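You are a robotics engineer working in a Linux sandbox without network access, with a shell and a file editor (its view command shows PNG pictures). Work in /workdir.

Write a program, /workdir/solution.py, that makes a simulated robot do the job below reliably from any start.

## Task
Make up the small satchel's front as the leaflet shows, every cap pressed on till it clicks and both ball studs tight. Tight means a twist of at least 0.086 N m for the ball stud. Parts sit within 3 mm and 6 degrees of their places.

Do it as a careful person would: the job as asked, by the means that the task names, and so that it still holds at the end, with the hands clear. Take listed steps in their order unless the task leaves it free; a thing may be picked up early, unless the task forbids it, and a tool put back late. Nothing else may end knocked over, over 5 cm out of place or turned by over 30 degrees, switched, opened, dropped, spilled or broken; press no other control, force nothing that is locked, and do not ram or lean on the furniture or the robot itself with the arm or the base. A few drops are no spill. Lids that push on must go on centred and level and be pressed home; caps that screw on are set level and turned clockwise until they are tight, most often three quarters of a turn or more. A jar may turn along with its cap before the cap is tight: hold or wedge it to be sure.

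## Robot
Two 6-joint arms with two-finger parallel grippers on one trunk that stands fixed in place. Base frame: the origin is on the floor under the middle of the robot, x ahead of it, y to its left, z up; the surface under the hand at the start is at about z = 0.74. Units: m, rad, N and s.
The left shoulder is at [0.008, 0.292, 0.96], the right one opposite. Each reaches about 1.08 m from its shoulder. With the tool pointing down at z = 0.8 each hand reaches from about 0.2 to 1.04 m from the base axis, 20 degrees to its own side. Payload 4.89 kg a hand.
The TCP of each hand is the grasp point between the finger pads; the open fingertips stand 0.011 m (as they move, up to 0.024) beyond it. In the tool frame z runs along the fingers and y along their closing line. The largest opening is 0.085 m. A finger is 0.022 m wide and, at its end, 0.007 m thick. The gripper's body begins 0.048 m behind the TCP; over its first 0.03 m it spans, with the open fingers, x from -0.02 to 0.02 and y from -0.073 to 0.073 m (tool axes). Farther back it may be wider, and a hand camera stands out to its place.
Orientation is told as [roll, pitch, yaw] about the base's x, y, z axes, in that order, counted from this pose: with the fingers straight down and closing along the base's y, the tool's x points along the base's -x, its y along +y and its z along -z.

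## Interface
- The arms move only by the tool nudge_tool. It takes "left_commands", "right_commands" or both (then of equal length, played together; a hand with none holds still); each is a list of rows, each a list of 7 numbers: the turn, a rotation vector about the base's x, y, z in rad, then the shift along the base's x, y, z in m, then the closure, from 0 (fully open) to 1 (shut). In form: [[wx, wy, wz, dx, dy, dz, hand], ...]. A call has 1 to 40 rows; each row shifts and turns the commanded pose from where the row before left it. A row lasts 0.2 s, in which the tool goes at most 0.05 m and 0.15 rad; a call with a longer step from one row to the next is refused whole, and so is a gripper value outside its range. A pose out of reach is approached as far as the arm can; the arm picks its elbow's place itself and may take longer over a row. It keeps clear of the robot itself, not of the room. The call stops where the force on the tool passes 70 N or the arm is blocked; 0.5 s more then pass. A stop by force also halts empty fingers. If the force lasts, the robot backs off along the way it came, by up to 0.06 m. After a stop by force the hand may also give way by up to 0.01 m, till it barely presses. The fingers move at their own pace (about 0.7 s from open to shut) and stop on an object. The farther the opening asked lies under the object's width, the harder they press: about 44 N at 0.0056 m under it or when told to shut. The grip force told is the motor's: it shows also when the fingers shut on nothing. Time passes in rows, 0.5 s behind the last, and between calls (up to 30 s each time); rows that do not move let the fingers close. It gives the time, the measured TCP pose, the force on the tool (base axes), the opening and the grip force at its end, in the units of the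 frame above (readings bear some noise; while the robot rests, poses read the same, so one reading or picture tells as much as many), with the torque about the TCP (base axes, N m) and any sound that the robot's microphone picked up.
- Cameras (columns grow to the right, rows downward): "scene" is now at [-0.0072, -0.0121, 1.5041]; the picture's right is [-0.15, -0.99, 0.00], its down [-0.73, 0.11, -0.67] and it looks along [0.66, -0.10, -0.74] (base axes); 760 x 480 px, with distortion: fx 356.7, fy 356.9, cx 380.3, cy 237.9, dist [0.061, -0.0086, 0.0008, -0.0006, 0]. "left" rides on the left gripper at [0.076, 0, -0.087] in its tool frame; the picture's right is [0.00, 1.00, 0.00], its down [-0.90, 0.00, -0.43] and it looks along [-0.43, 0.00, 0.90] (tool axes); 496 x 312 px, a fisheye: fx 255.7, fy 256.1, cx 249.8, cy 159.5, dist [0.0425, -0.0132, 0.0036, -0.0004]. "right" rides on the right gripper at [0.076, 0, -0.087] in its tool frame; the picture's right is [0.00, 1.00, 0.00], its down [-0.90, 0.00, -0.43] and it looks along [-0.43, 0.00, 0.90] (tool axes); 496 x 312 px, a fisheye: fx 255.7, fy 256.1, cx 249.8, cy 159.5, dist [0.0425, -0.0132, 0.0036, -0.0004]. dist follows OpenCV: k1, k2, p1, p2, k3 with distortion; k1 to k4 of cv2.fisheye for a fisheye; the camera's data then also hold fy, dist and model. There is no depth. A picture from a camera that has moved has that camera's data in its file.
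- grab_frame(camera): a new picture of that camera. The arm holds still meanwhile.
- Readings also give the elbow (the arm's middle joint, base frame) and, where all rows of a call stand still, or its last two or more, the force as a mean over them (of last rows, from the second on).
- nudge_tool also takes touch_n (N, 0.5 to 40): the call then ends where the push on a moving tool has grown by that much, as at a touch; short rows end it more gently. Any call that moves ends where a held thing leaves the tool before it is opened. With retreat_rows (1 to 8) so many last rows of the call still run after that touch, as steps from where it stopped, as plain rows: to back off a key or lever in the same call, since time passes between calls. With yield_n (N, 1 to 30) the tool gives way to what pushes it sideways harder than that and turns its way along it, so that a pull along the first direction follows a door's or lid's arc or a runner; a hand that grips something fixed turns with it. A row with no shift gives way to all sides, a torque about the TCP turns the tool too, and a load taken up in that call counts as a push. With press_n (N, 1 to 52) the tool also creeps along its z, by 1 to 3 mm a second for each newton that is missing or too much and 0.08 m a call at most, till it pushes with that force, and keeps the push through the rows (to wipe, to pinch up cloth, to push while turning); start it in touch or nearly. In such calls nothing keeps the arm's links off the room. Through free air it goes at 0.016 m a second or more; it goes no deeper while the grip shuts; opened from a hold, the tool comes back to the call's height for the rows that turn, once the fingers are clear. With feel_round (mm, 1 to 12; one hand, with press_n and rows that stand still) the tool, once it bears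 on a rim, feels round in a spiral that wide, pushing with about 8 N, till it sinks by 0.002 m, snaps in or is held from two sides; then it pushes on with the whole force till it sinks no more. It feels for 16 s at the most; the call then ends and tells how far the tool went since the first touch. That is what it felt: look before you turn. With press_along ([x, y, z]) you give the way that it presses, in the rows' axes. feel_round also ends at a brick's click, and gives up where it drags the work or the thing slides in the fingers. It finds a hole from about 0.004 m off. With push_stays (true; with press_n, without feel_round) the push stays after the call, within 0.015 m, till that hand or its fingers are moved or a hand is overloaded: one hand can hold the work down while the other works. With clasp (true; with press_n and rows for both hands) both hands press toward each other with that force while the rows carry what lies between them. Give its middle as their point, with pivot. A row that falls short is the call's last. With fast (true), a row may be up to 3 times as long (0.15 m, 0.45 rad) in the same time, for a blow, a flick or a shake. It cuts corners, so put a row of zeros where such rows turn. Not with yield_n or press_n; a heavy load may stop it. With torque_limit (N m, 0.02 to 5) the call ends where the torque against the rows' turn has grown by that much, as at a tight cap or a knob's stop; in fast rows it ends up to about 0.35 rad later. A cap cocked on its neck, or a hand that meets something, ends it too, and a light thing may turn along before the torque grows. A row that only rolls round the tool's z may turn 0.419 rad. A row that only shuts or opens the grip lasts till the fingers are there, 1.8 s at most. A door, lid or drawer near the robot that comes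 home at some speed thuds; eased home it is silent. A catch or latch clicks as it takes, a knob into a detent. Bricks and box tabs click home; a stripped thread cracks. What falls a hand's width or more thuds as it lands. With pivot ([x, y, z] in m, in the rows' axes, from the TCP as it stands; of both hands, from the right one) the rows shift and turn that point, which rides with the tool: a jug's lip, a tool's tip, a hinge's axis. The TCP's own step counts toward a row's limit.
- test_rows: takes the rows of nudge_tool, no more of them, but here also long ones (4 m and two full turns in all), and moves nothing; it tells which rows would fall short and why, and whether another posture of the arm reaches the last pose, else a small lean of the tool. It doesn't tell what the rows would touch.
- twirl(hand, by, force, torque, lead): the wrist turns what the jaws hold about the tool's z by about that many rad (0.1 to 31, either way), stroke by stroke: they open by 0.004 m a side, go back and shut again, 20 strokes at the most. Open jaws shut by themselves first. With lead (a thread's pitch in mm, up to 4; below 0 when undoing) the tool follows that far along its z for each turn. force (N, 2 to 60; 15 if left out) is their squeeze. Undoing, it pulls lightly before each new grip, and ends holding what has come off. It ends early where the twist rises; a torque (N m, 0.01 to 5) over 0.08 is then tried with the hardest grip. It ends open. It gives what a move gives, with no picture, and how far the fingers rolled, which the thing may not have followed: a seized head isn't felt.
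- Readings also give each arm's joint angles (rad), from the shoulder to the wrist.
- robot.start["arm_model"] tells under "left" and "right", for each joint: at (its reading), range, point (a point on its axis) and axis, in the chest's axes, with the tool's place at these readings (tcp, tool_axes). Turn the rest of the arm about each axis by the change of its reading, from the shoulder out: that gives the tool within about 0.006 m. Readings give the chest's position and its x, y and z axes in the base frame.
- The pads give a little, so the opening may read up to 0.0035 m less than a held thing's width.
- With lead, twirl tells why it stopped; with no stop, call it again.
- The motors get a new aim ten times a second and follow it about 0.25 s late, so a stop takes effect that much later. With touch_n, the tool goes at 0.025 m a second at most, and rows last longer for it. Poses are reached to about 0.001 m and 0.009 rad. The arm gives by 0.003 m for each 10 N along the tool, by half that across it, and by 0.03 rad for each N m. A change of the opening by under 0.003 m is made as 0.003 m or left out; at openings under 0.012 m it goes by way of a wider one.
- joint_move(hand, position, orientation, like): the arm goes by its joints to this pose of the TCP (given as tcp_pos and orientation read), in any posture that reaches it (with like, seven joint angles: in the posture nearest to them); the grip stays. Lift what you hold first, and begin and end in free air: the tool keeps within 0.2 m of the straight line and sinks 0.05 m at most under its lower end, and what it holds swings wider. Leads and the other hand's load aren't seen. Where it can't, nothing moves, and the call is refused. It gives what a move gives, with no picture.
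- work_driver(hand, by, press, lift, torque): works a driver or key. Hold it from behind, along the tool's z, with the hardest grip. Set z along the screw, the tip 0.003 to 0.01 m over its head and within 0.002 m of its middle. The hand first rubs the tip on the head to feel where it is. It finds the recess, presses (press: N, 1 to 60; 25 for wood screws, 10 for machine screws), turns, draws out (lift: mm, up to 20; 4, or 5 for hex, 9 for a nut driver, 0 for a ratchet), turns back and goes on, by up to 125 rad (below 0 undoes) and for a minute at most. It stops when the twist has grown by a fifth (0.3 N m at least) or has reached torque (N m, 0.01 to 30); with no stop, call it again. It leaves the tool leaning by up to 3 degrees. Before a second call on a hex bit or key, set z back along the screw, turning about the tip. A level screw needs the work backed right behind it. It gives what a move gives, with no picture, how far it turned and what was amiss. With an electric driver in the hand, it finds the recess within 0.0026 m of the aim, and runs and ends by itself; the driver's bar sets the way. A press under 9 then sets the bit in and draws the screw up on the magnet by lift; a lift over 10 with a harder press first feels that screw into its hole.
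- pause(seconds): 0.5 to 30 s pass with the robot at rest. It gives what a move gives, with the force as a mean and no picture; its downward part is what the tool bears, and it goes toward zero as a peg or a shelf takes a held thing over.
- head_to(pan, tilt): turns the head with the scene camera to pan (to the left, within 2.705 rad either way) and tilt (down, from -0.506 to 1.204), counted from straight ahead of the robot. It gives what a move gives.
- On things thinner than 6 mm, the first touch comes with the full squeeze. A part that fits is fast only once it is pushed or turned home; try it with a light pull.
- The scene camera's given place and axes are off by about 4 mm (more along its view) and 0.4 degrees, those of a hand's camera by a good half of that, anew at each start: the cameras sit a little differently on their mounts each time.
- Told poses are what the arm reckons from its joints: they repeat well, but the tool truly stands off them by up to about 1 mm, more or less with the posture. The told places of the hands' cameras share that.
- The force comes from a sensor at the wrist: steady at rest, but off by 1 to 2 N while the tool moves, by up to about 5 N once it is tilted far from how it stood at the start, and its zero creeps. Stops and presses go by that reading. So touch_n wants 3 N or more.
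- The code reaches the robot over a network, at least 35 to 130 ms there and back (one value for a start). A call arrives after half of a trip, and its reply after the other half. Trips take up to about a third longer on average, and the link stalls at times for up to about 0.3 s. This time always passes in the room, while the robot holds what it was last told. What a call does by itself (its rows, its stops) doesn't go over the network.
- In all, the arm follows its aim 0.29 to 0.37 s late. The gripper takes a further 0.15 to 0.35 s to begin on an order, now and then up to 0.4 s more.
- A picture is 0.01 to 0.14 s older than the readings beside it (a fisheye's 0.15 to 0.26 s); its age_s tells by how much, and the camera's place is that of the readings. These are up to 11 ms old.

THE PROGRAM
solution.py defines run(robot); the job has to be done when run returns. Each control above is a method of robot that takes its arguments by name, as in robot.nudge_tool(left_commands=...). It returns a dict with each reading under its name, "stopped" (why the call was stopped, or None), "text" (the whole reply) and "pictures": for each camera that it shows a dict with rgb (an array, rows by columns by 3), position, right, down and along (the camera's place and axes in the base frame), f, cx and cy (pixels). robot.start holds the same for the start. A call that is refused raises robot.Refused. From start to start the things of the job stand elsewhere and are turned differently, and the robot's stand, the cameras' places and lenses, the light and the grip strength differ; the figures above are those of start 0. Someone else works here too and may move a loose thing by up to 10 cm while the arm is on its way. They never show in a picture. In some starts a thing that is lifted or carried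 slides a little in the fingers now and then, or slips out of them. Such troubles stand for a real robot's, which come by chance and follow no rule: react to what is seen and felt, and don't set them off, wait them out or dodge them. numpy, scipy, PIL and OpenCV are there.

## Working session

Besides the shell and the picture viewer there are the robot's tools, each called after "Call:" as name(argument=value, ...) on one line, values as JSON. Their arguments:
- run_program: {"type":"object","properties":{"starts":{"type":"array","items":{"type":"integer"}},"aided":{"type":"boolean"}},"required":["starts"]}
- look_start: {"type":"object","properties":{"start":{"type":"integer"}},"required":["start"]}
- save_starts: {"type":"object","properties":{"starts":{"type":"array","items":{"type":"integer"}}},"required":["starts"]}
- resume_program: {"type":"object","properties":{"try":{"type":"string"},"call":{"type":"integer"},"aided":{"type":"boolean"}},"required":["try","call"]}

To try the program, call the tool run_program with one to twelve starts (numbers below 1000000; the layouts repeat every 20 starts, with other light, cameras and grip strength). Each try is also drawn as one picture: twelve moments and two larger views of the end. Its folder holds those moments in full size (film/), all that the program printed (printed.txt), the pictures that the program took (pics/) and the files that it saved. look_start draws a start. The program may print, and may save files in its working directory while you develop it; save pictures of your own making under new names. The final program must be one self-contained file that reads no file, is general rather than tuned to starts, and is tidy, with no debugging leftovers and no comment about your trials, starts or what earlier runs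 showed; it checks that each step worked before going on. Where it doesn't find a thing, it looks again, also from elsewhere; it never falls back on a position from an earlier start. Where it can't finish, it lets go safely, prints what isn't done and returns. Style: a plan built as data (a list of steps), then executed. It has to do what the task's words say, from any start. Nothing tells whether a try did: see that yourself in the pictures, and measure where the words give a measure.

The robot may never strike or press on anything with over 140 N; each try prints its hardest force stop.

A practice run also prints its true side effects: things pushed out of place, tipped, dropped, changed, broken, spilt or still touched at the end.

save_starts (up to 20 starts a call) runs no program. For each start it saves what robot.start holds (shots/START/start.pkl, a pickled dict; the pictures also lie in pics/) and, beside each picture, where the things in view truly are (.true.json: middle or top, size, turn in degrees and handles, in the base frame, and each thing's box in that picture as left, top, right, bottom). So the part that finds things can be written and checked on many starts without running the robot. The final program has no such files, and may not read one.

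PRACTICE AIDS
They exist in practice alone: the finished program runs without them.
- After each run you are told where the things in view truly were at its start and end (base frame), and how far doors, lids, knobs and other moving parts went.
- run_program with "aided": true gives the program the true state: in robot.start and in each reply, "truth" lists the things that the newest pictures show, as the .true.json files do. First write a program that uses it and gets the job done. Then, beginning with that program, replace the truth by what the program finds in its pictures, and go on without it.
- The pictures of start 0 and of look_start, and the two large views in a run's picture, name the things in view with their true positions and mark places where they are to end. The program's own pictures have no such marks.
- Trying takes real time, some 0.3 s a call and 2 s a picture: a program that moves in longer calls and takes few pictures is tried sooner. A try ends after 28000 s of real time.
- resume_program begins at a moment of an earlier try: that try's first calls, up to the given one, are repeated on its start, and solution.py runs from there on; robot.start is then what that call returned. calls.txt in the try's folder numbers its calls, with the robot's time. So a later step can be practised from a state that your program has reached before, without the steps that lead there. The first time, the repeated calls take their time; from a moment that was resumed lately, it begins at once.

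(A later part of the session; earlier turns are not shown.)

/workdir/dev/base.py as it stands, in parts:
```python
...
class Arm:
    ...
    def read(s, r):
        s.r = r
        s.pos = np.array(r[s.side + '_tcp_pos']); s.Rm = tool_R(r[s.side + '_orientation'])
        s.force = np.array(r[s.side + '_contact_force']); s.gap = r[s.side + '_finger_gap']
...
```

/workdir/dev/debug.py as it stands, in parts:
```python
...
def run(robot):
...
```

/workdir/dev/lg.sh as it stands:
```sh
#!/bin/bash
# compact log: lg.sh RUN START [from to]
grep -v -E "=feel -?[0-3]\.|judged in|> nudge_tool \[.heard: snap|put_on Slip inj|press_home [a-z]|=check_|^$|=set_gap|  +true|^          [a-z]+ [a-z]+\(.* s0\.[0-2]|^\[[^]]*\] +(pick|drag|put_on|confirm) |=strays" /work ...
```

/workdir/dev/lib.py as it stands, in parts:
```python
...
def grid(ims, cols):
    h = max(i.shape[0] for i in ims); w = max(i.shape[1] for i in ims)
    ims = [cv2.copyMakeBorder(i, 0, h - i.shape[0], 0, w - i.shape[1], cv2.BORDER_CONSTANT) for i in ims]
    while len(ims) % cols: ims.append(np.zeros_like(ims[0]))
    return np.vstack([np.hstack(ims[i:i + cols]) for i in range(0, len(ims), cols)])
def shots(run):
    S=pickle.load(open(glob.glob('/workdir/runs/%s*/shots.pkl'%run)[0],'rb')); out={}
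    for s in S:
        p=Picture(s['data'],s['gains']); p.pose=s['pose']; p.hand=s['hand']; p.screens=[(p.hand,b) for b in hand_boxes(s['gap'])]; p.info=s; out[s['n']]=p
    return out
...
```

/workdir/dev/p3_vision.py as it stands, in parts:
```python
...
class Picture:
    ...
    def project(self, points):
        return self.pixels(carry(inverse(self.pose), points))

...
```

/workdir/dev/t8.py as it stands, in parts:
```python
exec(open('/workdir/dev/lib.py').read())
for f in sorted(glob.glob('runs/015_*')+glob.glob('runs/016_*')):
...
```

```bash
cd /workdir; dev/lg.sh 021 101; echo; dev/lg.sh 021 110 3 100; echo;  dev/lg.sh 021 111 3 100
```

```text
[ 28 67 p13] ====== 0 lay the flap panel at (0, 42) mm
[ 28 67 p13] =choose Move right flap panel(663 214 761 y-81 t0) s0.74 c0 hand(663 214 776 y98 t0) -> (652 -74 801 y-11 t0) final
[ 42 105 p16] ====== 4 lay the cat badge at (0, 44) mm
[ 42 105 p16] =choose Move left cat badge(765 230 761 y-81 t0) s0.71 c2 hand(766 230 776 y9 t0) -> (651 -77 805 y-101 t0) final
[ 51 123 p17] @@@@ DROPPED cat badge 4 (742 164 840 y-14 t0)
[ 53 125 p17] search cat badge [741.99 164.57 840.25]
 cat badge(760 207 759 y-85 t14) s0.72
 cat badge(564 274 761 y-170 t180) s0.32
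[ 59 133 p20] inspect cat badge(760 207 759 y-85 t14) s0.72
 cat badge(759 207 758 y-85 t14) s0.77
[ 65 154 p23] =choose Drag left cat badge(759 207 758 y-85 t14) s0.77 c0 hand(759 208 783 y-11 t0) way [-39.93 -2 0. ]
[ 67 170 p23] =feel 10 xy [-0.42 0.07] F[0 1. 0.8] ()
[ 69 175 p23] inspect cat badge(719 205 758 y-85 t14) s0.77
 cat badge(739 206 758 y-85 t15) s0.84
[ 75 182 p26] =choose Move left cat badge(739 206 758 y-85 t15) s0.84 c2 hand(736 205 775 y4 t15) -> (651 -77 806 y-101 t0) final
[ 92 220 p29] ====== 5 press the nose cap at (0, 27) mm
[ 92 220 p29] =choose Move right nose cap(744 -437 755 y0 t0) s0.61 c4 hand(742 -435 780 y-45 t20) -> (653 -59 815 y3 t20) final
[ 101 241 p30] @@@@ DROPPED nose cap 14 (652 -59 839 y3 t19)
[ 103 244 p30] search nose cap [652 -59.87 839.78]
 nose cap(658 -59 792 y-0 t0) s0.65
[ 109 252 p33] inspect nose cap(658 -59 792 y-0 t0) s0.65
 nose cap(658 -60 792 y-0 t0) s0.63
[ 115 262 p36] =choose Move right nose cap(658 -60 792 y-0 t0) s0.63 c0 hand(658 -60 817 y90 t0) -> (656 -59 815 y3 t0) final
[ 120 272 p37] !! pick Trouble the fingers did not get round the nose cap
[ 122 275 p37] search nose cap [658.61 -59.51 819 ]
 nose cap(681 -42 782 y-0 t0) s0.65
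[ 128 282 p40] inspect nose cap(681 -42 782 y-0 t0) s0.65
 nose cap(681 -42 782 y0 t0) s0.68
[ 134 292 p43] =choose Drag right nose cap(681 -42 782 y0 t0) s0.68 c0 hand(681 -42 813 y-11 t0) way [16.71 10.99 0. ]
[ 136 301 p43] =feel 7 xy [ 0.66 -0.19] F[ 0. -1. 1.1] ()
[ 138 305 p43] inspect nose cap(698 -31 782 y0 t0) s0.68
 nose cap(697 -32 782 y-0 t0) s0.66
[ 144 313 p46] =choose Move right nose cap(697 -32 782 y-0 t0) s0.66 c0 hand(697 -32 807 y75 t0) -> (656 -59 815 y3 t0) final
[ 155 332 p48] =feel 11 xy [ 0 -0.3] F[-0 -1. 1.2] (15, 0.0012)
[ 158 335 p49] ====== 6 press the eye cap at (-15, 50) mm
[ 158 335 p49] =choose Move right eye cap(713 -353 755 y0 t0) s0.89 c0 hand(713 -353 780 y0 t0) -> (665 -85 815 y-86 t0) final
[ 165 349 p50] @@@@ DROPPED eye cap 9 (677 -158 839 y-63 t0)
[ 167 352 p50] search eye cap [ 677.93 -158.16 839.76]
 eye cap(723 -161 747 y-0 t180) s0.76
[ 173 359 p53] inspect eye cap(723 -161 747 y-0 t180) s0.76
 eye cap(723 -161 747 y-0 t180) s0.70
[ 179 370 p56] =choose Move right eye cap(723 -161 747 y-0 t180) s0.70 c29 hand(719 -168 766 y60 t38) -> (446 -26 760 y75 t75) STAGE lean -38 part(441 -46 760 y109 t67)
[ 186 385 p57] set_down (441 -46 760 y109 t67)
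[ 189 393 p57] =feel 14 xy [-0.46 0.45] F[ 4 -0 0.4] ()
[ 191 396 p57] inspect eye cap(441 -46 760 y109 t67) s1.00
 eye cap(441 -59 747 y-0 t180) s0.76
[ 197 405 p60] =choose Move right eye cap(441 -59 747 y-0 t180) s0.76 c29 hand(431 -59 765 y-0 t45) -> (446 -26 760 y75 t75) STAGE lean -45 part(441 -46 760 y75 t60)
[ 204 422 p61] set_down (441 -46 760 y75 t60)
[ 207 430 p61] =feel 14 xy [-0.58 -0.46] F[ 3 -5 6.6] ()
[ 209 434 p61] inspect eye cap(441 -46 760 y75 t60) s1.00
 eye cap(435 -61 747 y0 t180) s0.76
[ 215 443 p64] =choose Move right eye cap(435 -61 747 y0 t180) s0.76 c29 hand(425 -61 765 y0 t45) -> (446 -26 760 y75 t75) STAGE lean -45 part(441 -46 760 y75 t60)
[ 223 461 p65] set_down (441 -46 760 y75 t60)
[ 226 469 p65] =feel 13 xy [-0.37 -0.64] F[ 6 -3 5.4] ()
[ 228 473 p65] inspect eye cap(441 -46 760 y75 t60) s1.00
 eye cap(437 -60 747 y-0 t180) s0.72
[ 234 482 p68] =choose Move right eye cap(437 -60 747 y-0 t180) s0.72 c29 hand(427 -60 765 y-0 t45) -> (446 -26 760 y75 t75) STAGE lean -45 part(441 -46 760 y75 t60)
[ 241 497 p69] set_down (441 -46 760 y75 t60)
[ 244 504 p69] =feel 15 xy [ 0.33 -0.06] F[ 4. -1 -0.6] ()
[ 246 508 p69] inspect eye cap(441 -46 760 y75 t60) s1.00
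 eye cap(438 -93 747 y-0 t180) s0.78
[ 252 516 p72] =choose Move right eye cap(438 -93 747 y-0 t180) s0.78 c29 hand(427 -93 765 y-0 t45) -> (446 -26 760 y75 t75) STAGE lean -45 part(441 -46 760 y75 t60)
[ 261 537 p73] set_down (441 -46 760 y75 t60)
[ 264 545 p73] =feel 14 xy [-0.34 0.38] F[ 4 -1 0.4] ()
[ 266 549 p73] inspect eye cap(441 -46 760 y75 t60) s1.00
 eye cap(437 -58 747 y0 t180) s0.77
[ 272 558 p76] =choose Move right eye cap(437 -58 747 y0 t180) s0.77 c29 hand(427 -58 765 y0 t45) -> (446 -26 760 y75 t75) STAGE lean -45 part(441 -46 760 y75 t60)
[ 279 574 p77] set_down (441 -46 760 y75 t60)
[ 282 582 p77] =feel 14 xy [-0.12 0.34] F[ 4 -1 -0.5] ()
[ 284 586 p77] inspect eye cap(441 -46 760 y75 t60) s1.00
 eye cap(436 -57 747 y-0 t180) s0.75
[ 290 594 p80] =choose Move right eye cap(436 -57 747 y-0 t180) s0.75 c29 hand(426 -57 765 y-0 t45) -> (446 -26 760 y75 t75) STAGE lean -45 part(441 -46 760 y75 t60)
[ 298 612 p81] set_down (441 -46 760 y75 t60)
[ 301 620 p81] =feel 13 xy [-0.01 0.33] F[ 4 -0 0.4] ()
[ 303 624 p81] inspect eye cap(441 -46 760 y75 t60) s1.00
 eye cap(437 -61 747 y-0 t180) s0.78
[ 309 633 p84] =choose Move right eye cap(437 -61 747 y-0 t180) s0.78 c29 hand(426 -61 765 y-0 t45) -> (446 -26 760 y75 t75) STAGE lean -45 part(441 -46 760 y75 t60)
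[ 316 649 p85] set_down (441 -46 760 y75 t60)
[ 319 657 p85] =feel 14 xy [0.28 0.12] F[ 4. -0 1.3] ()
[ 321 660 p85] inspect eye cap(441 -46 760 y75 t60) s1.00
 eye cap(436 -60 747 y-0 t180) s0.77
[ 327 669 p88] =choose Move right eye cap(436 -60 747 y-0 t180) s0.77 c29 hand(426 -60 765 y-0 t45) -> (446 -26 760 y75 t75) STAGE lean -45 part(441 -46 760 y75 t60)
[ 334 685 p89] set_down (441 -46 760 y75 t60)
[ 337 693 p89] =feel 14 xy [ 0.18 -0.59] F[ 3 -1 1.2] ()
[ 339 696 p89] inspect eye cap(441 -46 760 y75 t60) s1.00
 eye cap(437 -57 747 y-0 t180) s0.75
[ 345 704 p92] =choose Move right eye cap(437 -57 747 y-0 t180) s0.75 c29 hand(427 -57 765 y-0 t45) -> (446 -26 760 y75 t75) STAGE lean -45 part(441 -46 760 y75 t60)
[ 352 723 p93] set_down (441 -46 760 y75 t60)
[ 355 731 p93] =feel 14 xy [ 0.09 -0 ] F[ 3 -0 0.3] ()
[ 357 734 p93] inspect eye cap(441 -46 760 y75 t60) s1.00
 eye cap(441 -78 740 y-0 t0) s0.88
[ 363 743 p96] =choose Move right eye cap(441 -78 740 y-0 t0) s0.88 c0 hand(441 -78 765 y-0 t0) -> (665 -85 815 y-86 t0) final
[ 378 770 p98] =feel 11 xy [ 0. -0.1] F[-0 -0 2. ] (15, 0.0012)
[ 382 777 p99] END

[ 45 104 p16] ====== 1 lay the pocket panel at (0, -40) mm
[ 45 104 p16] =choose Move right pocket panel(557 238 761 y-83 t0) s0.70 c0 hand(557 238 776 y-83 t0) -> (594 -36 801 y-91 t0) final
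[ 60 126 p19] ====== 8 lay the closing strap at (-54.1, -2) mm
[ 60 126 p19] =choose Move right closing strap(715 -219 761 y-103 t0) s0.61 c1 hand(717 -220 781 y-13 t0) -> (635 16 810 y-1 t0) final
[ 68 140 p20] @@@@ DROPPED closing strap 6 (657 -51 839 y-4 t0)
[ 70 143 p20] search closing strap [657.93 -50.99 839.49]
 closing strap(684 -182 746 y-67 t170) s0.67
 closing strap(756 -215 743 y76 t180) s0.37
[ 76 150 p23] inspect closing strap(684 -182 746 y-67 t170) s0.67
 closing strap(684 -182 747 y-67 t170) s0.77
[ 82 180 p26] =choose Move right closing strap(684 -182 747 y-67 t170) s0.77 c30 hand(640 -197 777 y23 t39) -> (412 -10 825 y120 t75) STAGE lean -45 part(435 -51 795 y-150 t60)
[ 89 199 p27] set_down (435 -51 795 y-150 t60)
[ 92 209 p27] =feel 5 xy [ 0 -0.15] F[ 2 0 -4.3] ()
[ 94 212 p27] inspect closing strap(435 -51 795 y-150 t60) s1.00
 closing strap(417 -26 744 y-148 t0) s0.71
[ 100 220 p30] =choose Move right closing strap(417 -26 744 y-148 t0) s0.71 c1 hand(418 -27 764 y-58 t0) -> (635 16 810 y-1 t0) final
[ 116 248 p33] ====== 16 lay the silver concho at (-54.1, -44) mm
[ 116 248 p33] =choose Move right silver concho(735 -323 755 y-0 t0) s0.63 c0 hand(735 -323 778 y30 t0) -> (591 17 813 y-0 t0) final
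[ 124 261 p34] @@@@ DROPPED silver concho 3 (706 -255 840 y23 t0)
[ 126 263 p34] search silver concho [ 706.85 -255.73 840.22]
 silver concho(720 -295 748 y0 t0) s0.67
[ 132 270 p37] inspect silver concho(720 -295 748 y0 t0) s0.67
 silver concho(720 -295 748 y0 t0) s0.75
[ 138 279 p40] =choose Move right silver concho(725 -367 755 y-0 t0) s0.63 c0 hand(725 -367 778 y-0 t0) -> (591 17 813 y-0 t0) final
[ 155 308 p43] ====== 18 screw the ball stud at (-54.1, -44) mm
[ 155 308 p43] inspect ball stud(769 -377 755 y-0 t0) s0.77
 ball stud(769 -378 755 y0 t0) s0.71
[ 161 317 p46] inspect ball stud(779 -334 755 y0 t0) s0.77
 ball stud(780 -334 755 y0 t0) s0.69
[ 167 326 p49] =choose Move right ball stud(769 -378 755 y0 t0) s0.71 c0 hand(769 -378 781 y0 t0) -> (591 17 820 y-0 t0) final
[ 175 341 p50] @@@@ DROPPED ball stud 3 (737 -306 839 y-0 t0)
[ 177 343 p50] search ball stud [ 737.27 -305.97 839.87]
 ball stud(768 -353 750 y179 t18) s0.54
[ 183 351 p53] inspect ball stud(768 -353 750 y179 t18) s0.54
 ball stud(766 -370 755 y-51 t86) s0.63
[ 189 368 p56] =choose Move right ball stud(780 -334 755 y0 t0) s0.69 c0 hand(780 -334 781 y45 t0) -> (591 17 820 y-0 t0) final
[ 204 398 p58] =feel 4 xy [0.22 0 ] F[-0 -1. 0.8] (4,)
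[ 207 403 p58] screw_tight screw the ball stud at (-54.1, -44) mm ball stud(591 17 794 y-90 t0) s1.00
[ 217 460 p58] > twirl [] {'fingers rolled': 12.008, 'strokes': 5}
[ 224 514 p58] > twirl [] {'fingers rolled': 12.008, 'strokes': 5}
[ 231 568 p58] > twirl [] {'fingers rolled': 12.008, 'strokes': 5}
[ 238 596 p58] > twirl [] the twist at the wrist rose to the torque asked for {'fingers rolled': 0.628, 'strokes': 2}
[ 242 641 p58] > twirl [] the twist at the wrist rose to the torque asked for {'fingers rolled': 2.758, 'strokes': 5}
[ 245 647 p59] END

[ 36 96 p14] > nudge_tool [] stopped in row 9 (left hand): the held thing left the tool; the commanded pose is now the measured one {}
[ 36 96 p14] !! put_on Slip a part slipped from the left hand
[ 38 99 p14] search flap panel [758.65 47.04 839.87]
 flap panel(751 137 770 y-90 t10) s0.76
[ 44 106 p17] inspect flap panel(751 137 770 y-90 t10) s0.76
 flap panel(751 137 771 y-90 t10) s0.76
[ 50 133 p20] =choose Move left flap panel(751 137 771 y-90 t10) s0.76 c0 hand(752 139 786 y89 t10) -> (769 -49 801 y83 t0) final
[ 65 171 p23] ====== 10 lay the ring tab at (-89.2, 48) mm
[ 65 171 p23] =choose Move left ring tab(838 150 761 y-87 t0) s0.73 c2 hand(843 150 781 y2 t0) -> (789 37 810 y-6 t0) final
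[ 72 183 p24] @@@@ DROPPED ring tab 3 (816 93 840 y-2 t0)
[ 74 185 p24] search ring tab [816.66 93.48 840.41]
 ring tab(837 150 761 y-87 t0) s0.76
 ring tab(890 142 743 y-177 t180) s0.30
[ 80 193 p27] inspect ring tab(837 150 761 y-87 t0) s0.76
 ring tab(837 150 761 y-88 t0) s0.81
[ 86 205 p30] =choose Move left ring tab(837 150 761 y-88 t0) s0.81 c2 hand(843 150 781 y2 t0) -> (789 37 810 y-6 t0) final
[ 104 233 p33] ====== 11 lay the ring tab at (89.2, 48) mm
[ 104 233 p33] =choose Move left ring tab(831 306 761 y-87 t0) s0.78 c3 hand(837 307 781 y2 t0) -> (770 -140 810 y-6 t0) final
[ 111 243 p34] !! put_on Trouble the left hand has no clear way
[ 111 243 p34] set_down (524 -49 744 y-90 t0)
[ 114 251 p34] =feel 4 xy [ 0.74 -0.04] F[-0 0 0.6] ()
[ 116 254 p34] inspect ring tab(524 -49 744 y-90 t0) s1.00
 ring tab(524 -49 744 y-90 t0) s0.79
[ 122 262 p37] =choose Move right ring tab(524 -49 744 y-90 t0) s0.79 c3 hand(530 -49 764 y-0 t0) -> (770 -140 810 y-6 t0) final
[ 126 270 p38] !! pick Trouble the ring tab is not where it was
[ 128 274 p38] search ring tab [529.79 -48.39 789.94]
 ring tab(570 17 744 y-51 t0) s0.52
 ring tab(723 -227 762 y-71 t180) s0.31
 ring tab(626 130 748 y-177 t180) s0.31
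[ 134 281 p41] inspect ring tab(570 17 744 y-51 t0) s0.52
 ring tab(569 17 744 y-50 t0) s0.69
[ 140 292 p44] =choose Move right ring tab(569 17 744 y-50 t0) s0.69 c2 hand(573 20 764 y39 t0) -> (770 -140 810 y-6 t0) final
[ 159 322 p47] ====== 12 press the rivet cap at (-89.2, 48) mm
[ 159 322 p47] =choose Move right rivet cap(638 -389 755 y-0 t0) s0.64 c0 hand(638 -389 780 y-0 t0) -> (784 39 815 y-6 t0) final
[ 166 336 p48] @@@@ DROPPED rivet cap 8 (723 -140 840 y-3 t0)
[ 168 339 p48] search rivet cap [ 723.62 -140 840.09]
 rivet cap(700 -196 738 y0 t42) s0.59
 rivet cap(694 14 788 y153 t90) s0.36
[ 174 347 p51] inspect rivet cap(700 -196 738 y0 t42) s0.59
 rivet cap(699 -195 740 y-0 t0) s0.66
[ 180 360 p54] =choose Move right rivet cap(699 -195 740 y-0 t0) s0.66 c0 hand(699 -195 765 y75 t0) -> (784 39 815 y-6 t0) final
[ 193 385 p56] =feel 11 xy [0 0.5] F[0 1 0.2] (15, 0.0012)
[ 197 392 p57] END
```

```bash
cd /workdir; export OMP_NUM_THREADS=1 OPENBLAS_NUM_THREADS=1; cat > dev/crops.py <<'E'
exec(open('/workdir/dev/lib.py').read())
def crops(run,pics,at,half=40,k=3):
    S=shots(run); ims=[]
    for i in pics:
        p=S[i]; u,v=p.project(np.array(at)*1e-3)
        im=cv2.resize(cv2.getRectSubPix((np.clip(p.rgb*1.15,0,1)[:,:,::-1]*255).astype(np.uint8),(2*half,2*half),(float(u),float(v))),(240,240),interpolation=cv2.INTER_CUBIC)
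        cv2.putText(im,'%s/%d'%(run[-3:],i),(3,14),0,0.5,(0,255,0),1); ims.append(im)
    return ims
E
cat > /tmp/z.py <<'E'
exec(open('/workdir/dev/crops.py').read())
ims=crops('021_start108',(45,46,47),(534,-190,744),25)+crops('021_start108',(48,49,50),(521,-191,744),25)
ims+=crops('021_start100',(79,80,81),(505,-80,745),25)+crops('021_start105',(41,42,43),(713,-267,754),35)
ims+=crops('021_start110',(38,39,40),(720,-295,750),55)+crops('021_start103',(21,22,23),(692,182,750),65)
ims+=crops('021_start107',(21,22,23),(752,68,790),65)+crops('021_start109',(21,22,23),(736,181,758),75)
ims+=crops('021_start101',(41,42,43),(681,-42,785),45)+crops('021_start101',(21,22,23),(759,207,758),75)
cv2.imwrite('/tmp/a.png',grid(ims,6))
E
python3 /tmp/z.py; grep -E " 90 (-?[0-9]+) " runs/020_start5/log.txt | cut -c1-200 | head -24
```

```text
[  37   75.6 p13]  right -45 90 11 stretch 0.29 roll 1.33 low 139 every row is in reach 
[  48   75.6 p13]  right 45 90 11 stretch 0.56 roll 0.62 low 156 every row is in reach 
[  59   75.6 p13]  right 70 90 12 stretch 0.64 roll 0.30 low 68 every row is in reach 
[  62   75.6 p13]  right 90 -150 28 stretch 0.34 roll 3.14 low -65 right hand would fall short: row 24, 25, 26, 27, 28 (row 24: joint 4 at its end (1 is at the shoulder); short by 0.011 m and 0.105 ra
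[  63   75.6 p13]  right 90 -120 25 stretch 0.34 roll -3.14 low -65 right hand would fall short: row 23, 24 (row 23: joint 4 at its end (1 is at the shoulder); short by 0.018 m and 0.14 rad; another p
[  64   75.6 p13]  right 90 -90 22 stretch 0.36 roll -0.00 low 35 every row is in reach 
[  65   75.6 p13]  right 90 -60 19 stretch 0.49 roll -0.00 low 35 every row is in reach 
[  66   75.6 p13]  right 90 -30 17 stretch 0.61 roll -0.00 low 35 every row is in reach 
[  67   75.6 p13]  right 90 0 15 stretch 0.69 roll -0.00 low 35 every row is in reach 
[  68   75.6 p13]  right 90 30 13 stretch 0.74 roll -0.00 low 35 every row is in reach 
[  69   75.6 p13]  right 90 60 13 stretch 0.74 roll 0.00 low 35 every row is in reach 
[  70   75.6 p13]  right 90 90 14 stretch 0.70 roll 0.00 low 35 every row is in reach 
[  71   75.6 p13]  right 90 120 16 stretch 0.61 roll 0.00 low 35 every row is in reach 
[  72   75.6 p13]  right 90 150 18 stretch 0.54 roll 3.14 low -65 right hand would fall short: row 13, 14, 15, 16, 18 (row 13: the arm would meet the robot's body; short by 0.01 m and 0.052 rad; no cl
[  81   75.6 p13]  left -45 90 14 stretch 0.65 roll 2.61 low 156 every row is in reach 
[  92   75.6 p13]  left 45 90 14 stretch 0.36 roll 2.11 low 120 every row is in reach 
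[ 103   75.6 p13]  left 70 90 16 stretch 0.36 roll 2.27 low 8 every row is in reach 
[ 106   75.6 p13]  left 90 -150 23 stretch 0.59 roll -0.00 low 35 left hand would fall short: row 21 (row 21: joint 5 at its end (1 is at the shoulder); short by 0.022 m and 0.157 rad; no clear postur
[ 107   75.6 p13]  left 90 -120 20 stretch 0.71 roll -0.00 low 35 every row is in reach 
[ 108   75.6 p13]  left 90 -90 17 stretch 0.79 roll -0.00 low 35 every row is in reach 
[ 109   75.6 p13]  left 90 -60 15 stretch 0.82 roll -0.00 low 35 left hand would fall short: row 13 (row 13: joint 3 at its end (1 is at the shoulder); short by 0.006 m and 0.017 rad; no clear posture
[ 110   75.6 p13]  left 90 -30 14 stretch 0.81 roll 0.00 low 35 every row is in reach 
[ 111   75.6 p13]  left 90 0 13 stretch 0.75 roll 0.00 low 35 every row is in reach 
[ 112   75.6 p13]  left 90 30 14 stretch 0.65 roll 0.00 low 35 every row is in reach 
```

View /tmp/a.png

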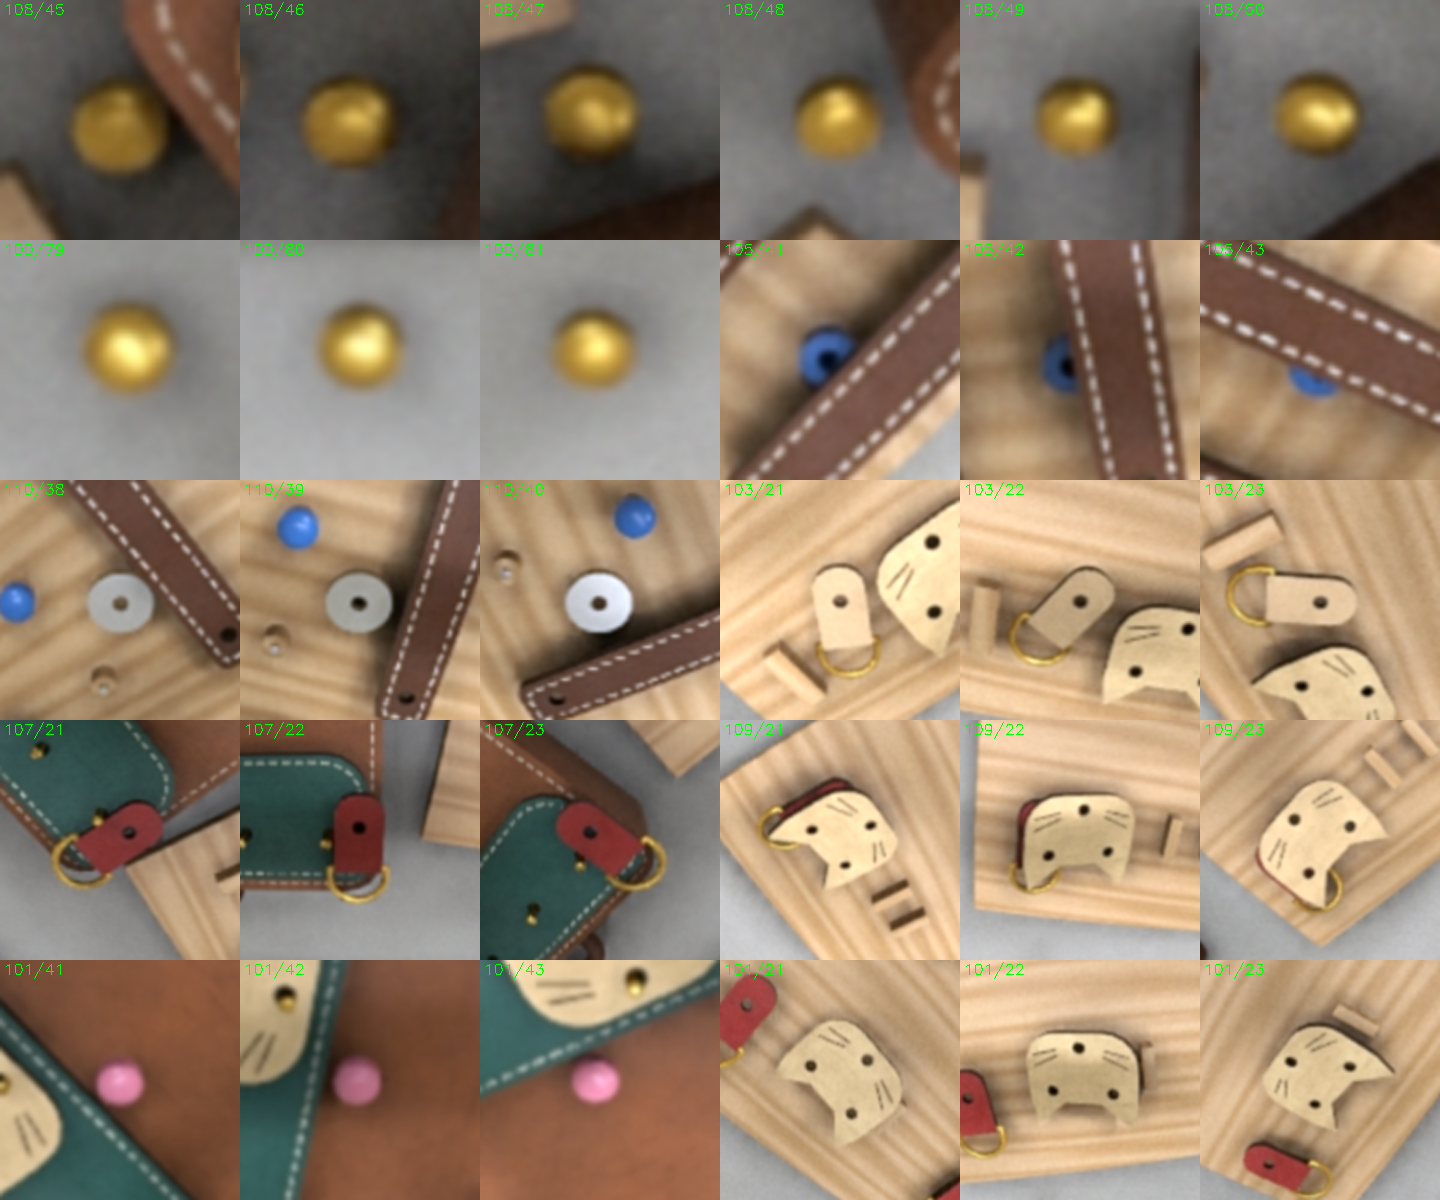

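```bash
cd /workdir; ls; ls dev; wc -l dev/p*.py; cat dev/build.sh; cat dev/p1_*.py dev/p2_*.py
```

```text
dev
old
pics
runs
shots
solution.py
start0
ba0.py
base.py
build.sh
cal1.py
cal2.py
cal3.py
cal4.py
crops.py
debug.py
e1.py
e2.py
e3.py
e4.py
ed.py
lg.sh
lib.py
mountL.pkl
mountR.pkl
mounts.pkl
p1_geometry.py
p2_shapes.py
p3_vision.py
p4_find.py
p5_hand.py
p6_room.py
p7_plan.py
p8_job.py
room20.pkl
room21.pkl
room22.pkl
room23.pkl
room24.pkl
room25.pkl
room26.pkl
room27.pkl
room28.pkl
room29.pkl
room31.pkl
room33.pkl
room36.pkl
room37.pkl
room39.pkl
t1.py
t10.py
t2.py
t3.py
t4.py
t5.py
t6.py
t7.py
t8.py
t9.py
v10.py
v11.py
v12.py
v13.py
v14.py
v15.py
v16.py
v17.py
v7.py
v8.py
v9.py
x1.py
x2.py
x2b.py
x3.py
x4.py
x5.py
x6.py
x_common.py
   95 dev/p1_geometry.py
  245 dev/p2_shapes.py
  165 dev/p3_vision.py
  250 dev/p4_find.py
  135 dev/p5_hand.py
  189 dev/p6_room.py
  230 dev/p7_plan.py
  463 dev/p8_job.py
 1772 total
#!/bin/bash
# build.sh [clean | FOLDER STEP]
cd /workdir
if [ "$1" = clean ]; then cat dev/p[0-9]_*.py > solution.py; else cat dev/p[0-9]_*.py dev/debug.py > solution.py; fi
if [ -n "$2" ]; then sed -i "s|^RESUME = None|RESUME = ('/workdir/runs/$1', $2)|" solution.py; fi
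python3 -c "import ast;ast.parse(open('/workdir/solution.py').read())"
if [ -n "$INJECT" ]; then sed -i "s|^INJECT = None|INJECT = $INJECT|" solution.py; fi
import re
from collections import Counter
from contextlib import suppress
from dataclasses import dataclass
from functools import lru_cache

import cv2
import numpy as np
from scipy.spatial.transform import Rotation

MM = 1e-3
UP = np.array([0.0, 0.0, 1.0])


# ---------------------------------------------------------------- poses

def frame(position=(0, 0, 0), turn=(0, 0, 0)):
    """A 4 x 4 pose from a position and a rotation vector."""
    pose = np.eye(4)
    pose[:3, :3] = cv2.Rodrigues(np.array(turn, float))[0]
    pose[:3, 3] = position
    return pose


def level(position, yaw=0.0):
    return frame(position, (0, 0, yaw))


def inverse(pose):
    return np.linalg.inv(pose)


def carry(pose, points):
    return np.asarray(points, float) @ pose[:3, :3].T + pose[:3, 3]


def shifted(pose, by):
    return frame(by) @ pose


def lifted(pose, height):
    return shifted(pose, (0, 0, height))


def varied(pose, change):
    """The pose shifted by change[:3] and turned in place by change[3:], in the outer axes."""
    result = frame(turn=change[3:6]) @ pose
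    result[:3, 3] = pose[:3, 3] + change[:3]
    return result


def difference(pose, start):
    """The change that takes start to pose; the counterpart of varied."""
    turn = Rotation.from_matrix(pose[:3, :3] @ start[:3, :3].T).as_rotvec()
    return np.r_[pose[:3, 3] - start[:3, 3], turn]


def yaw_of(pose):
    """The turn about the vertical, told by the y axis, so that a lean about that axis doesn't change it."""
    return np.arctan2(-pose[0, 1], pose[1, 1])


def glide(start, end, step, turn):
    """Even steps from one pose to another, with the yaw and the lean changing apart."""
    ends = np.array([np.r_[pose[:3, 3], yaw_of(pose), difference(pose, level((0, 0, 0), yaw_of(pose)))[3:]
                           @ level((0, 0, 0), yaw_of(pose))[:3, :3]] for pose in (start, end)])
    change = ends[1] - ends[0]
    count = max(1, int(np.ceil(max(norm(change[:3]) / step, norm(change[3:]) / turn))))
    return [level(at[:3], at[3]) @ frame(turn=at[4:]) for at in np.linspace(*ends, count + 1)[1:]]


def tilt_of(pose):
    return np.arccos(np.clip(pose[2, 2], -1, 1))


def leaning(degrees):
    return frame(turn=(0, np.radians(degrees), 0))


def wrap(angle):
    return (angle + np.pi) % (2 * np.pi) - np.pi


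def norm(vector):
    return float(np.linalg.norm(vector))


def unit(vectors):
    return vectors / (np.linalg.norm(vectors, axis=-1, keepdims=True) + 1e-12)


def lattice(low, high, spacing):
    """Evenly spaced points that fill a box, its faces included."""
    axes = [np.linspace(a, b, 1 + int(np.ceil((b - a) / spacing))) for a, b in zip(low, high)]
    return np.stack(np.meshgrid(*axes, indexing='ij'), -1).reshape(-1, len(axes))


# ---------------------------------------------------------------- shapes (drawn in mm)

STEP, LIGHT_LINE, DARK_LINE = 0, 1, -1
HOLE_RADIUS = 2.5

# Heights of the surfaces that things rest on.
TABLE, BOARD, PEDESTAL, RISER, FACE = 0.740, 0.748, 0.755, 0.757, 0.782

# A colour is a range of log(red / green) and a range of log(blue / green), after white balance.
GREY = (-0.08, 0.08), (-0.11, 0.10)
WOOD = (0.09, 0.27), (-0.38, -0.12)
TAN = (0.08, 0.32), (-0.47, -0.18)
SUEDE = (0.11, 0.25), (-0.33, -0.15)
CREAM = (-0.03, 0.18), (-0.35, -0.10)
BROWN = (0.27, 0.62), (-0.48, -0.16)
DARK_BROWN = (0.17, 0.50), (-0.22, 0.02)
GREEN = (-0.75, -0.18), (-0.16, 0.14)
RED = (0.55, 1.40), (-0.25, 0.25)
GOLD = (0.03, 0.50), (-2.00, -0.42)
BLUE = (-1.00, -0.12), (0.18, 1.10)
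PINK = (0.22, 0.80), (0.03, 0.40)


def arc(x, y, radius, start, end):
    angles = np.radians(np.linspace(start, end, 2 + int(abs(end - start) / 12)))
    return np.c_[x + radius * np.cos(angles), y + radius * np.sin(angles)]


def mirrored(right_half):
    """A closed anticlockwise outline from its right half, given from the bottom up."""
    half = np.vstack(right_half).astype(float)
    return np.vstack([half, half[::-1] * (-1, 1), half[:1]])


def rounded(half_width, bottom, top, bottom_radius, top_radius):
    return mirrored([arc(half_width - bottom_radius, bottom + bottom_radius, bottom_radius, -90, 0),
                     arc(half_width - top_radius, top - top_radius, top_radius, 0, 90)])


def raised(line, height):
    """Points in m from a flat line and its height, both in mm."""
    return np.c_[line, np.full(len(line), height)] * MM


def along(line, spacing):
    """Evenly spaced points on a line of points, and the line's direction at each."""
    run = np.r_[0, np.cumsum(np.linalg.norm(np.diff(line, axis=0), axis=1))]
    count = max(2, int(round(run[-1] / spacing)))
    places = (np.arange(count) + 0.5) * run[-1] / count

    def at(offset):
        return np.stack([np.interp(places + offset, run, column) for column in line.T], -1)

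    return at(0), unit(at(0.3 * spacing) - at(-0.3 * spacing))


def contour_of(lines):
    """Points, directions and kinds from (line in m, spacing in mm, kind of edge) entries."""
    pieces = []
    for line, spacing, kind in lines:
        points, directions = along(line, spacing * MM)
        pieces.append((points, directions, np.full(len(points), kind)))
    return [np.concatenate(column) for column in zip(*pieces)]


class Shape:
    """blocks are sets of points whose hulls hold the shape, and stand is the height at which it is laid out.

    tilts are those at which it can lie, and tipping is the greatest at which it may be let go to right it.
    """

    def __init__(self, name, colour, blocks, box, stand, tilts, tipping):
        self.name, self.colour, self.blocks, self.points = name, colour, blocks, np.vstack(blocks)
        self.box, self.reach = np.array([box.min(0), box.max(0)]), norm(np.ptp(box, axis=0)) / 2
        self.stand, self.tilts, self.tipping = stand, tilts, np.radians(tipping)

    def rest(self, tilt=0):
        """Its pose when it lies at this tilt on a floor at height 0."""
        return lifted(leaning(tilt), -carry(leaning(tilt), self.points)[:, 2].min())


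class Plate(Shape):
    """A flat part with its origin on its face and a plain back; y points to the satchel's handle."""

    def __init__(self, name, colour, outline, holes=(), stitches=None, marks=(), thickness=4.0, trim=None):
        self.height, holes = thickness * MM, np.reshape(holes, (-1, 2))
        spacing = np.clip(np.ptp(outline, axis=0).max() / 80, 0.9, 2.2)
        top, bottom = ([(raised(outline, z), spacing, STEP)]
                       + [(raised(arc(x, y, HOLE_RADIUS, 0, 360), z), 1.0, STEP) for x, y in holes]
                       for z in (0, -thickness))
        top += [(raised(mark, 0), 1.5, DARK_LINE) for mark in marks]
        if stitches is not None:
            top.append((raised(stitches, 0), 0.6 * spacing, LIGHT_LINE))
        self.from_above = contour_of(top), contour_of(bottom[:1])
        self.from_below = contour_of(bottom), contour_of(top[:1])
        self.inner = raised([spot for spot in lattice(outline.min(0), outline.max(0), 3 * spacing)
                             if cv2.pointPolygonTest(outline.astype(np.float32), tuple(spot), True) > 4.5
                             and np.all(np.linalg.norm(holes - spot, axis=1) > 5)], 0)
        self.trim, blocks = [], [np.vstack([raised(outline, 0), raised(outline, -thickness)])]
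        if trim:
            trim_colour, line, height, radius = trim
            self.trim = [(trim_colour, along(raised(line, height), 2 * MM)[0])]
            blocks.append(np.vstack([raised(arc(x, y, radius, 0, 360), height + radius) for x, y in line]))
        super().__init__(name, colour, blocks, blocks[0], RISER, (0, 180), 72)

    def spots(self, pose):
        """(colour, points) pairs for the side that is up."""
        return [(self.colour, self.inner) if pose[2, 2] > 0 else (SUEDE, self.inner - UP * self.height), *self.trim]

    def contour(self, eye):
        """What a camera at eye (in the part's frame) sees of the edges."""
        near, far = self.from_above if eye[2] > -self.height else self.from_below
        facing = np.sum(np.cross(far[1], UP) * unit(eye - far[0]), axis=1) > 0.3
        facing &= self.height < 10 * MM
        return [np.concatenate([one, other[facing]]) for one, other in zip(near, far)]


class Turned(Shape):
    """A round part with its origin in the middle of its foot, made of convex (radius, height) profiles.

    A bore goes through it; a socket opens in its foot only.
    """

    def __init__(self, name, colour, profiles, tilts, tipping, bore=None, socket=None):
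        self.bore, self.socket = bore, socket
        self.radius, self.height = np.vstack(profiles).max(0) * MM
        ring = unit(along(arc(0, 0, 1, 0, 360), 0.1)[0])
        bodies = [np.vstack([raised(radius * ring, height) for radius, height in profile]) for profile in profiles]
        self.inner = np.vstack([0.6 * body[::7] + 0.4 * body.mean(0) for body in bodies])
        if bore:
            self.inner = raised(0.65 * self.radius / MM * ring[::3], self.height / MM)
        super().__init__(name, colour, bodies, np.vstack(bodies), PEDESTAL, tilts, tipping)

    def spots(self, pose):
        return [(self.colour, self.inner)]

    def contour(self, eye):
        """The silhouette from eye (in the part's frame), and the rims of a flat face."""
        sight = unit(UP * self.height / 2 - eye)
        axes = np.linalg.svd(sight[None])[2][1:]

        def flat(points):
            return ((points - eye) @ axes.T * norm(eye) / ((points - eye) @ sight)[:, None] / MM).astype(np.float32)

        rims = [body[cv2.convexHull(flat(body), returnPoints=False)[:, 0]] for body in self.blocks]
        pieces = []
        for rim in rims:
            points, directions, kinds = contour_of([(np.vstack([rim, rim[:1]]), 0.7, STEP)])
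            free = np.ones(len(points), bool)
            for hull in (flat(other) for other in rims if other is not rim):
                free &= [cv2.pointPolygonTest(hull, (float(u), float(v)), True) < -0.4 for u, v in flat(points)]
            pieces.append((points[free], directions[free], kinds[free]))
        hole = self.bore or (self.socket if sight[2] > 0.4 else None)
        if hole:
            top = self.height / MM if eye[2] > 0 else 0.0
            near = np.degrees(np.arctan2(eye[1], eye[0]))
            pieces.append(contour_of([(raised(arc(0, 0, hole, 0, 360), top), 0.6, STEP),
                                      (raised(arc(0, 0, self.radius / MM, near - 55, near + 55), top), 0.7, STEP)]))
        return [np.concatenate(column) for column in zip(*pieces)]


def domed_cap(name, colour, radius, side, height):
    angles = np.radians(np.linspace(0, 80, 7))
    dome = zip(radius * np.cos(angles), side + (height - side) * np.sin(angles) / np.sin(angles[-1]))
    return Turned(name, colour, [[(radius, 0), *dome]], (0, 90, 180), 92, socket=2.2)


LEAFLET = Plate('leaflet', GREY, rounded(210, 0, 297, 0.3, 0.3), thickness=0.0)
LEAFLET_REST = frame((0, 0, 0.004), (np.radians(60), 0, 0))
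SATCHEL = Plate('satchel', BROWN, rounded(111.15, -78.1, 78.1, 14, 14), thickness=42.0,
                stitches=rounded(107.4, -74.3, 74.3, 10.6, 10.6),
                trim=(DARK_BROWN, [(-38, 95), (-29, 104), (29, 104), (38, 95)], -21, 5))
FLAP = Plate('flap panel', GREEN, rounded(105.1, -28.1, 28.1, 19, 4.5),
             [(-89, 6), (-54, 6), (-15, 8), (0, -15), (15, 8), (54, 6), (89, 6)],
             rounded(102.15, -25.05, 25.05, 16, 2.5))
POCKET = Plate('pocket panel', TAN, rounded(102.1, -27.1, 27.1, 13, 3.5), [(-89, -4), (-54, -4), (54, -4), (89, -4)])
BADGE = Plate('cat badge', CREAM, mirrored([arc(11, -8.5, 16.1, -90, 0), (27.1, 11.5), (24, 24.7), (9, 11.6)]),
              [(-15, 5.5), (0, -17.5), (15, 5.5)],
              marks=[[(side * 11.5, low), (side * 22.5, high)]
                     for side in (-1, 1) for low, high in ((-13, -7.7), (-16.3, -13.5))])
STRAP = Plate('closing strap', DARK_BROWN, mirrored([(0, -61.9), (9.5, -52.8), arc(5.5, 57.7, 4, 0, 90)]),
              [(0, -42), (0, 50)], mirrored([(0, -57.8), (6.55, -51.4), (6.55, 58.7)]))
TAB = Plate('ring tab', RED, rounded(10, -14, 21, 10, 0.3), [(0, 0)],
            trim=(GOLD, [(-12, 19), *arc(0, 22.5, 12, 180, 0), (12, 19)], -2, 1.5))
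RIVET_CAP = domed_cap('rivet cap', GOLD, 6.9, 4.2, 6.8)
EYE_CAP = domed_cap('eye cap', BLUE, 6.05, 4.3, 7.2)
NOSE_CAP = domed_cap('nose cap', PINK, 6.05, 4.3, 7.2)
CONCHO = Turned('silver concho', GREY, [[(11.1, 0), (11.1, 4)]], (0,), 45, bore=2.6)
STUD = Turned('ball stud', GOLD, [[(7.9, 0), (7.9, 7.2), (5, 9.5)], arc(0, 18.2, 8.25, -70, 80)], (0, 90), 5)

# Boxes that lie within the satchel's body and its handle's bar.
SATCHEL_BOXES = np.array([[(-107, -74, -42), (107, 74, -1.5)], [(-29, 100, -25), (29, 108, -17)]]) * MM

# The satchel's posts: x, y and height.
POSTS = [(0, 27, 13)] + [(side * x, y, height) for side in (-1, 1) for x, y, height in (
    (15, 50, 13), (54.1, 48.1, 13), (89.2, 48.1, 13), (89.2, -44.1, 9), (54.1, -44.1, 17.5))]


# ---------------------------------------------------------------- the hand's shape
# Its frame has the origin at the TCP, z up along the fingers and y along their closing line.

FULL_GAP = 0.085
FINGER_REACH = ([0.0, 12.3, 21.3, 29.3, 42.4, 55.3, 68.4, 85.1], [24.0, 24.1, 24.0, 23.6, 22.2, 20.0, 16.6, 10.8])
CAMERA_MOUNT = frame((-0.0757, 0, 0.087)) @ leaning(-25.51) @ np.array(
    [[0, 1, 0, 0], [1, 0, 0, 0], [0, 0, -1, 0], [0, 0, 0, 1.0]])


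def finger_reach(gap):
    """How far the fingertips stand beyond the TCP at this opening."""
    return float(np.interp(gap / MM, *FINGER_REACH)) * MM


class Pads:
    """The outlines of the wide open finger pads."""

    edges = contour_of([(np.array(line) * MM, 0.6, STEP) for side in (-1, 1) for line in (
        [(-9.3, side * 43.4, -10), (-9.3, side * 48.4, -10)],
        [(-6.5, side * 42.4, -10), (8, side * 42.4, -10)],
        [(10.1, side * 42.4, -8), (10.1, side * 42.4, 15)])])

    def contour(self, eye):
        return self.edges


def hand_boxes(gap):
    """Boxes in the hand's frame that hold the fingers and the gripper's body."""
    inner, tip = gap / 2 - 0.7 * MM, -finger_reach(gap)
    boxes = [[(-0.022, -0.075, 0.046), (0.022, 0.075, 0.12)]]
    for side in (-1, 1):
        for half, thickness, low, high in ((0.011, 0.009, tip, tip + 0.040), (0.010, 0.017, tip + 0.004, tip + 0.040),
                                           (0.019, 0.040, tip + 0.034, 0.050)):
            near, far = sorted((side * inner, side * (inner + thickness)))
            boxes.append([(-half, near, low), (half, far, high)])
    return np.array(boxes)


@lru_cache(maxsize=None)
def hand_points(gap):
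    """Points that fill the fingers, the gripper, its camera and the wrist's tube."""
    fingers = [lattice(low, high, 0.004 if high[0] < 0.015 else 0.012) for low, high in hand_boxes(gap)]
    camera = carry(CAMERA_MOUNT, lattice((-0.018, -0.018, -0.030), (0.018, 0.018, 0.005), 0.012))
    tube = [raised(arc(0, 0, radius, 0, 360), height) for radius, height in ((40, 72), (42, 110), (48, 150), (50, 200))]
    return np.vstack([*fingers, camera, *tube])
```

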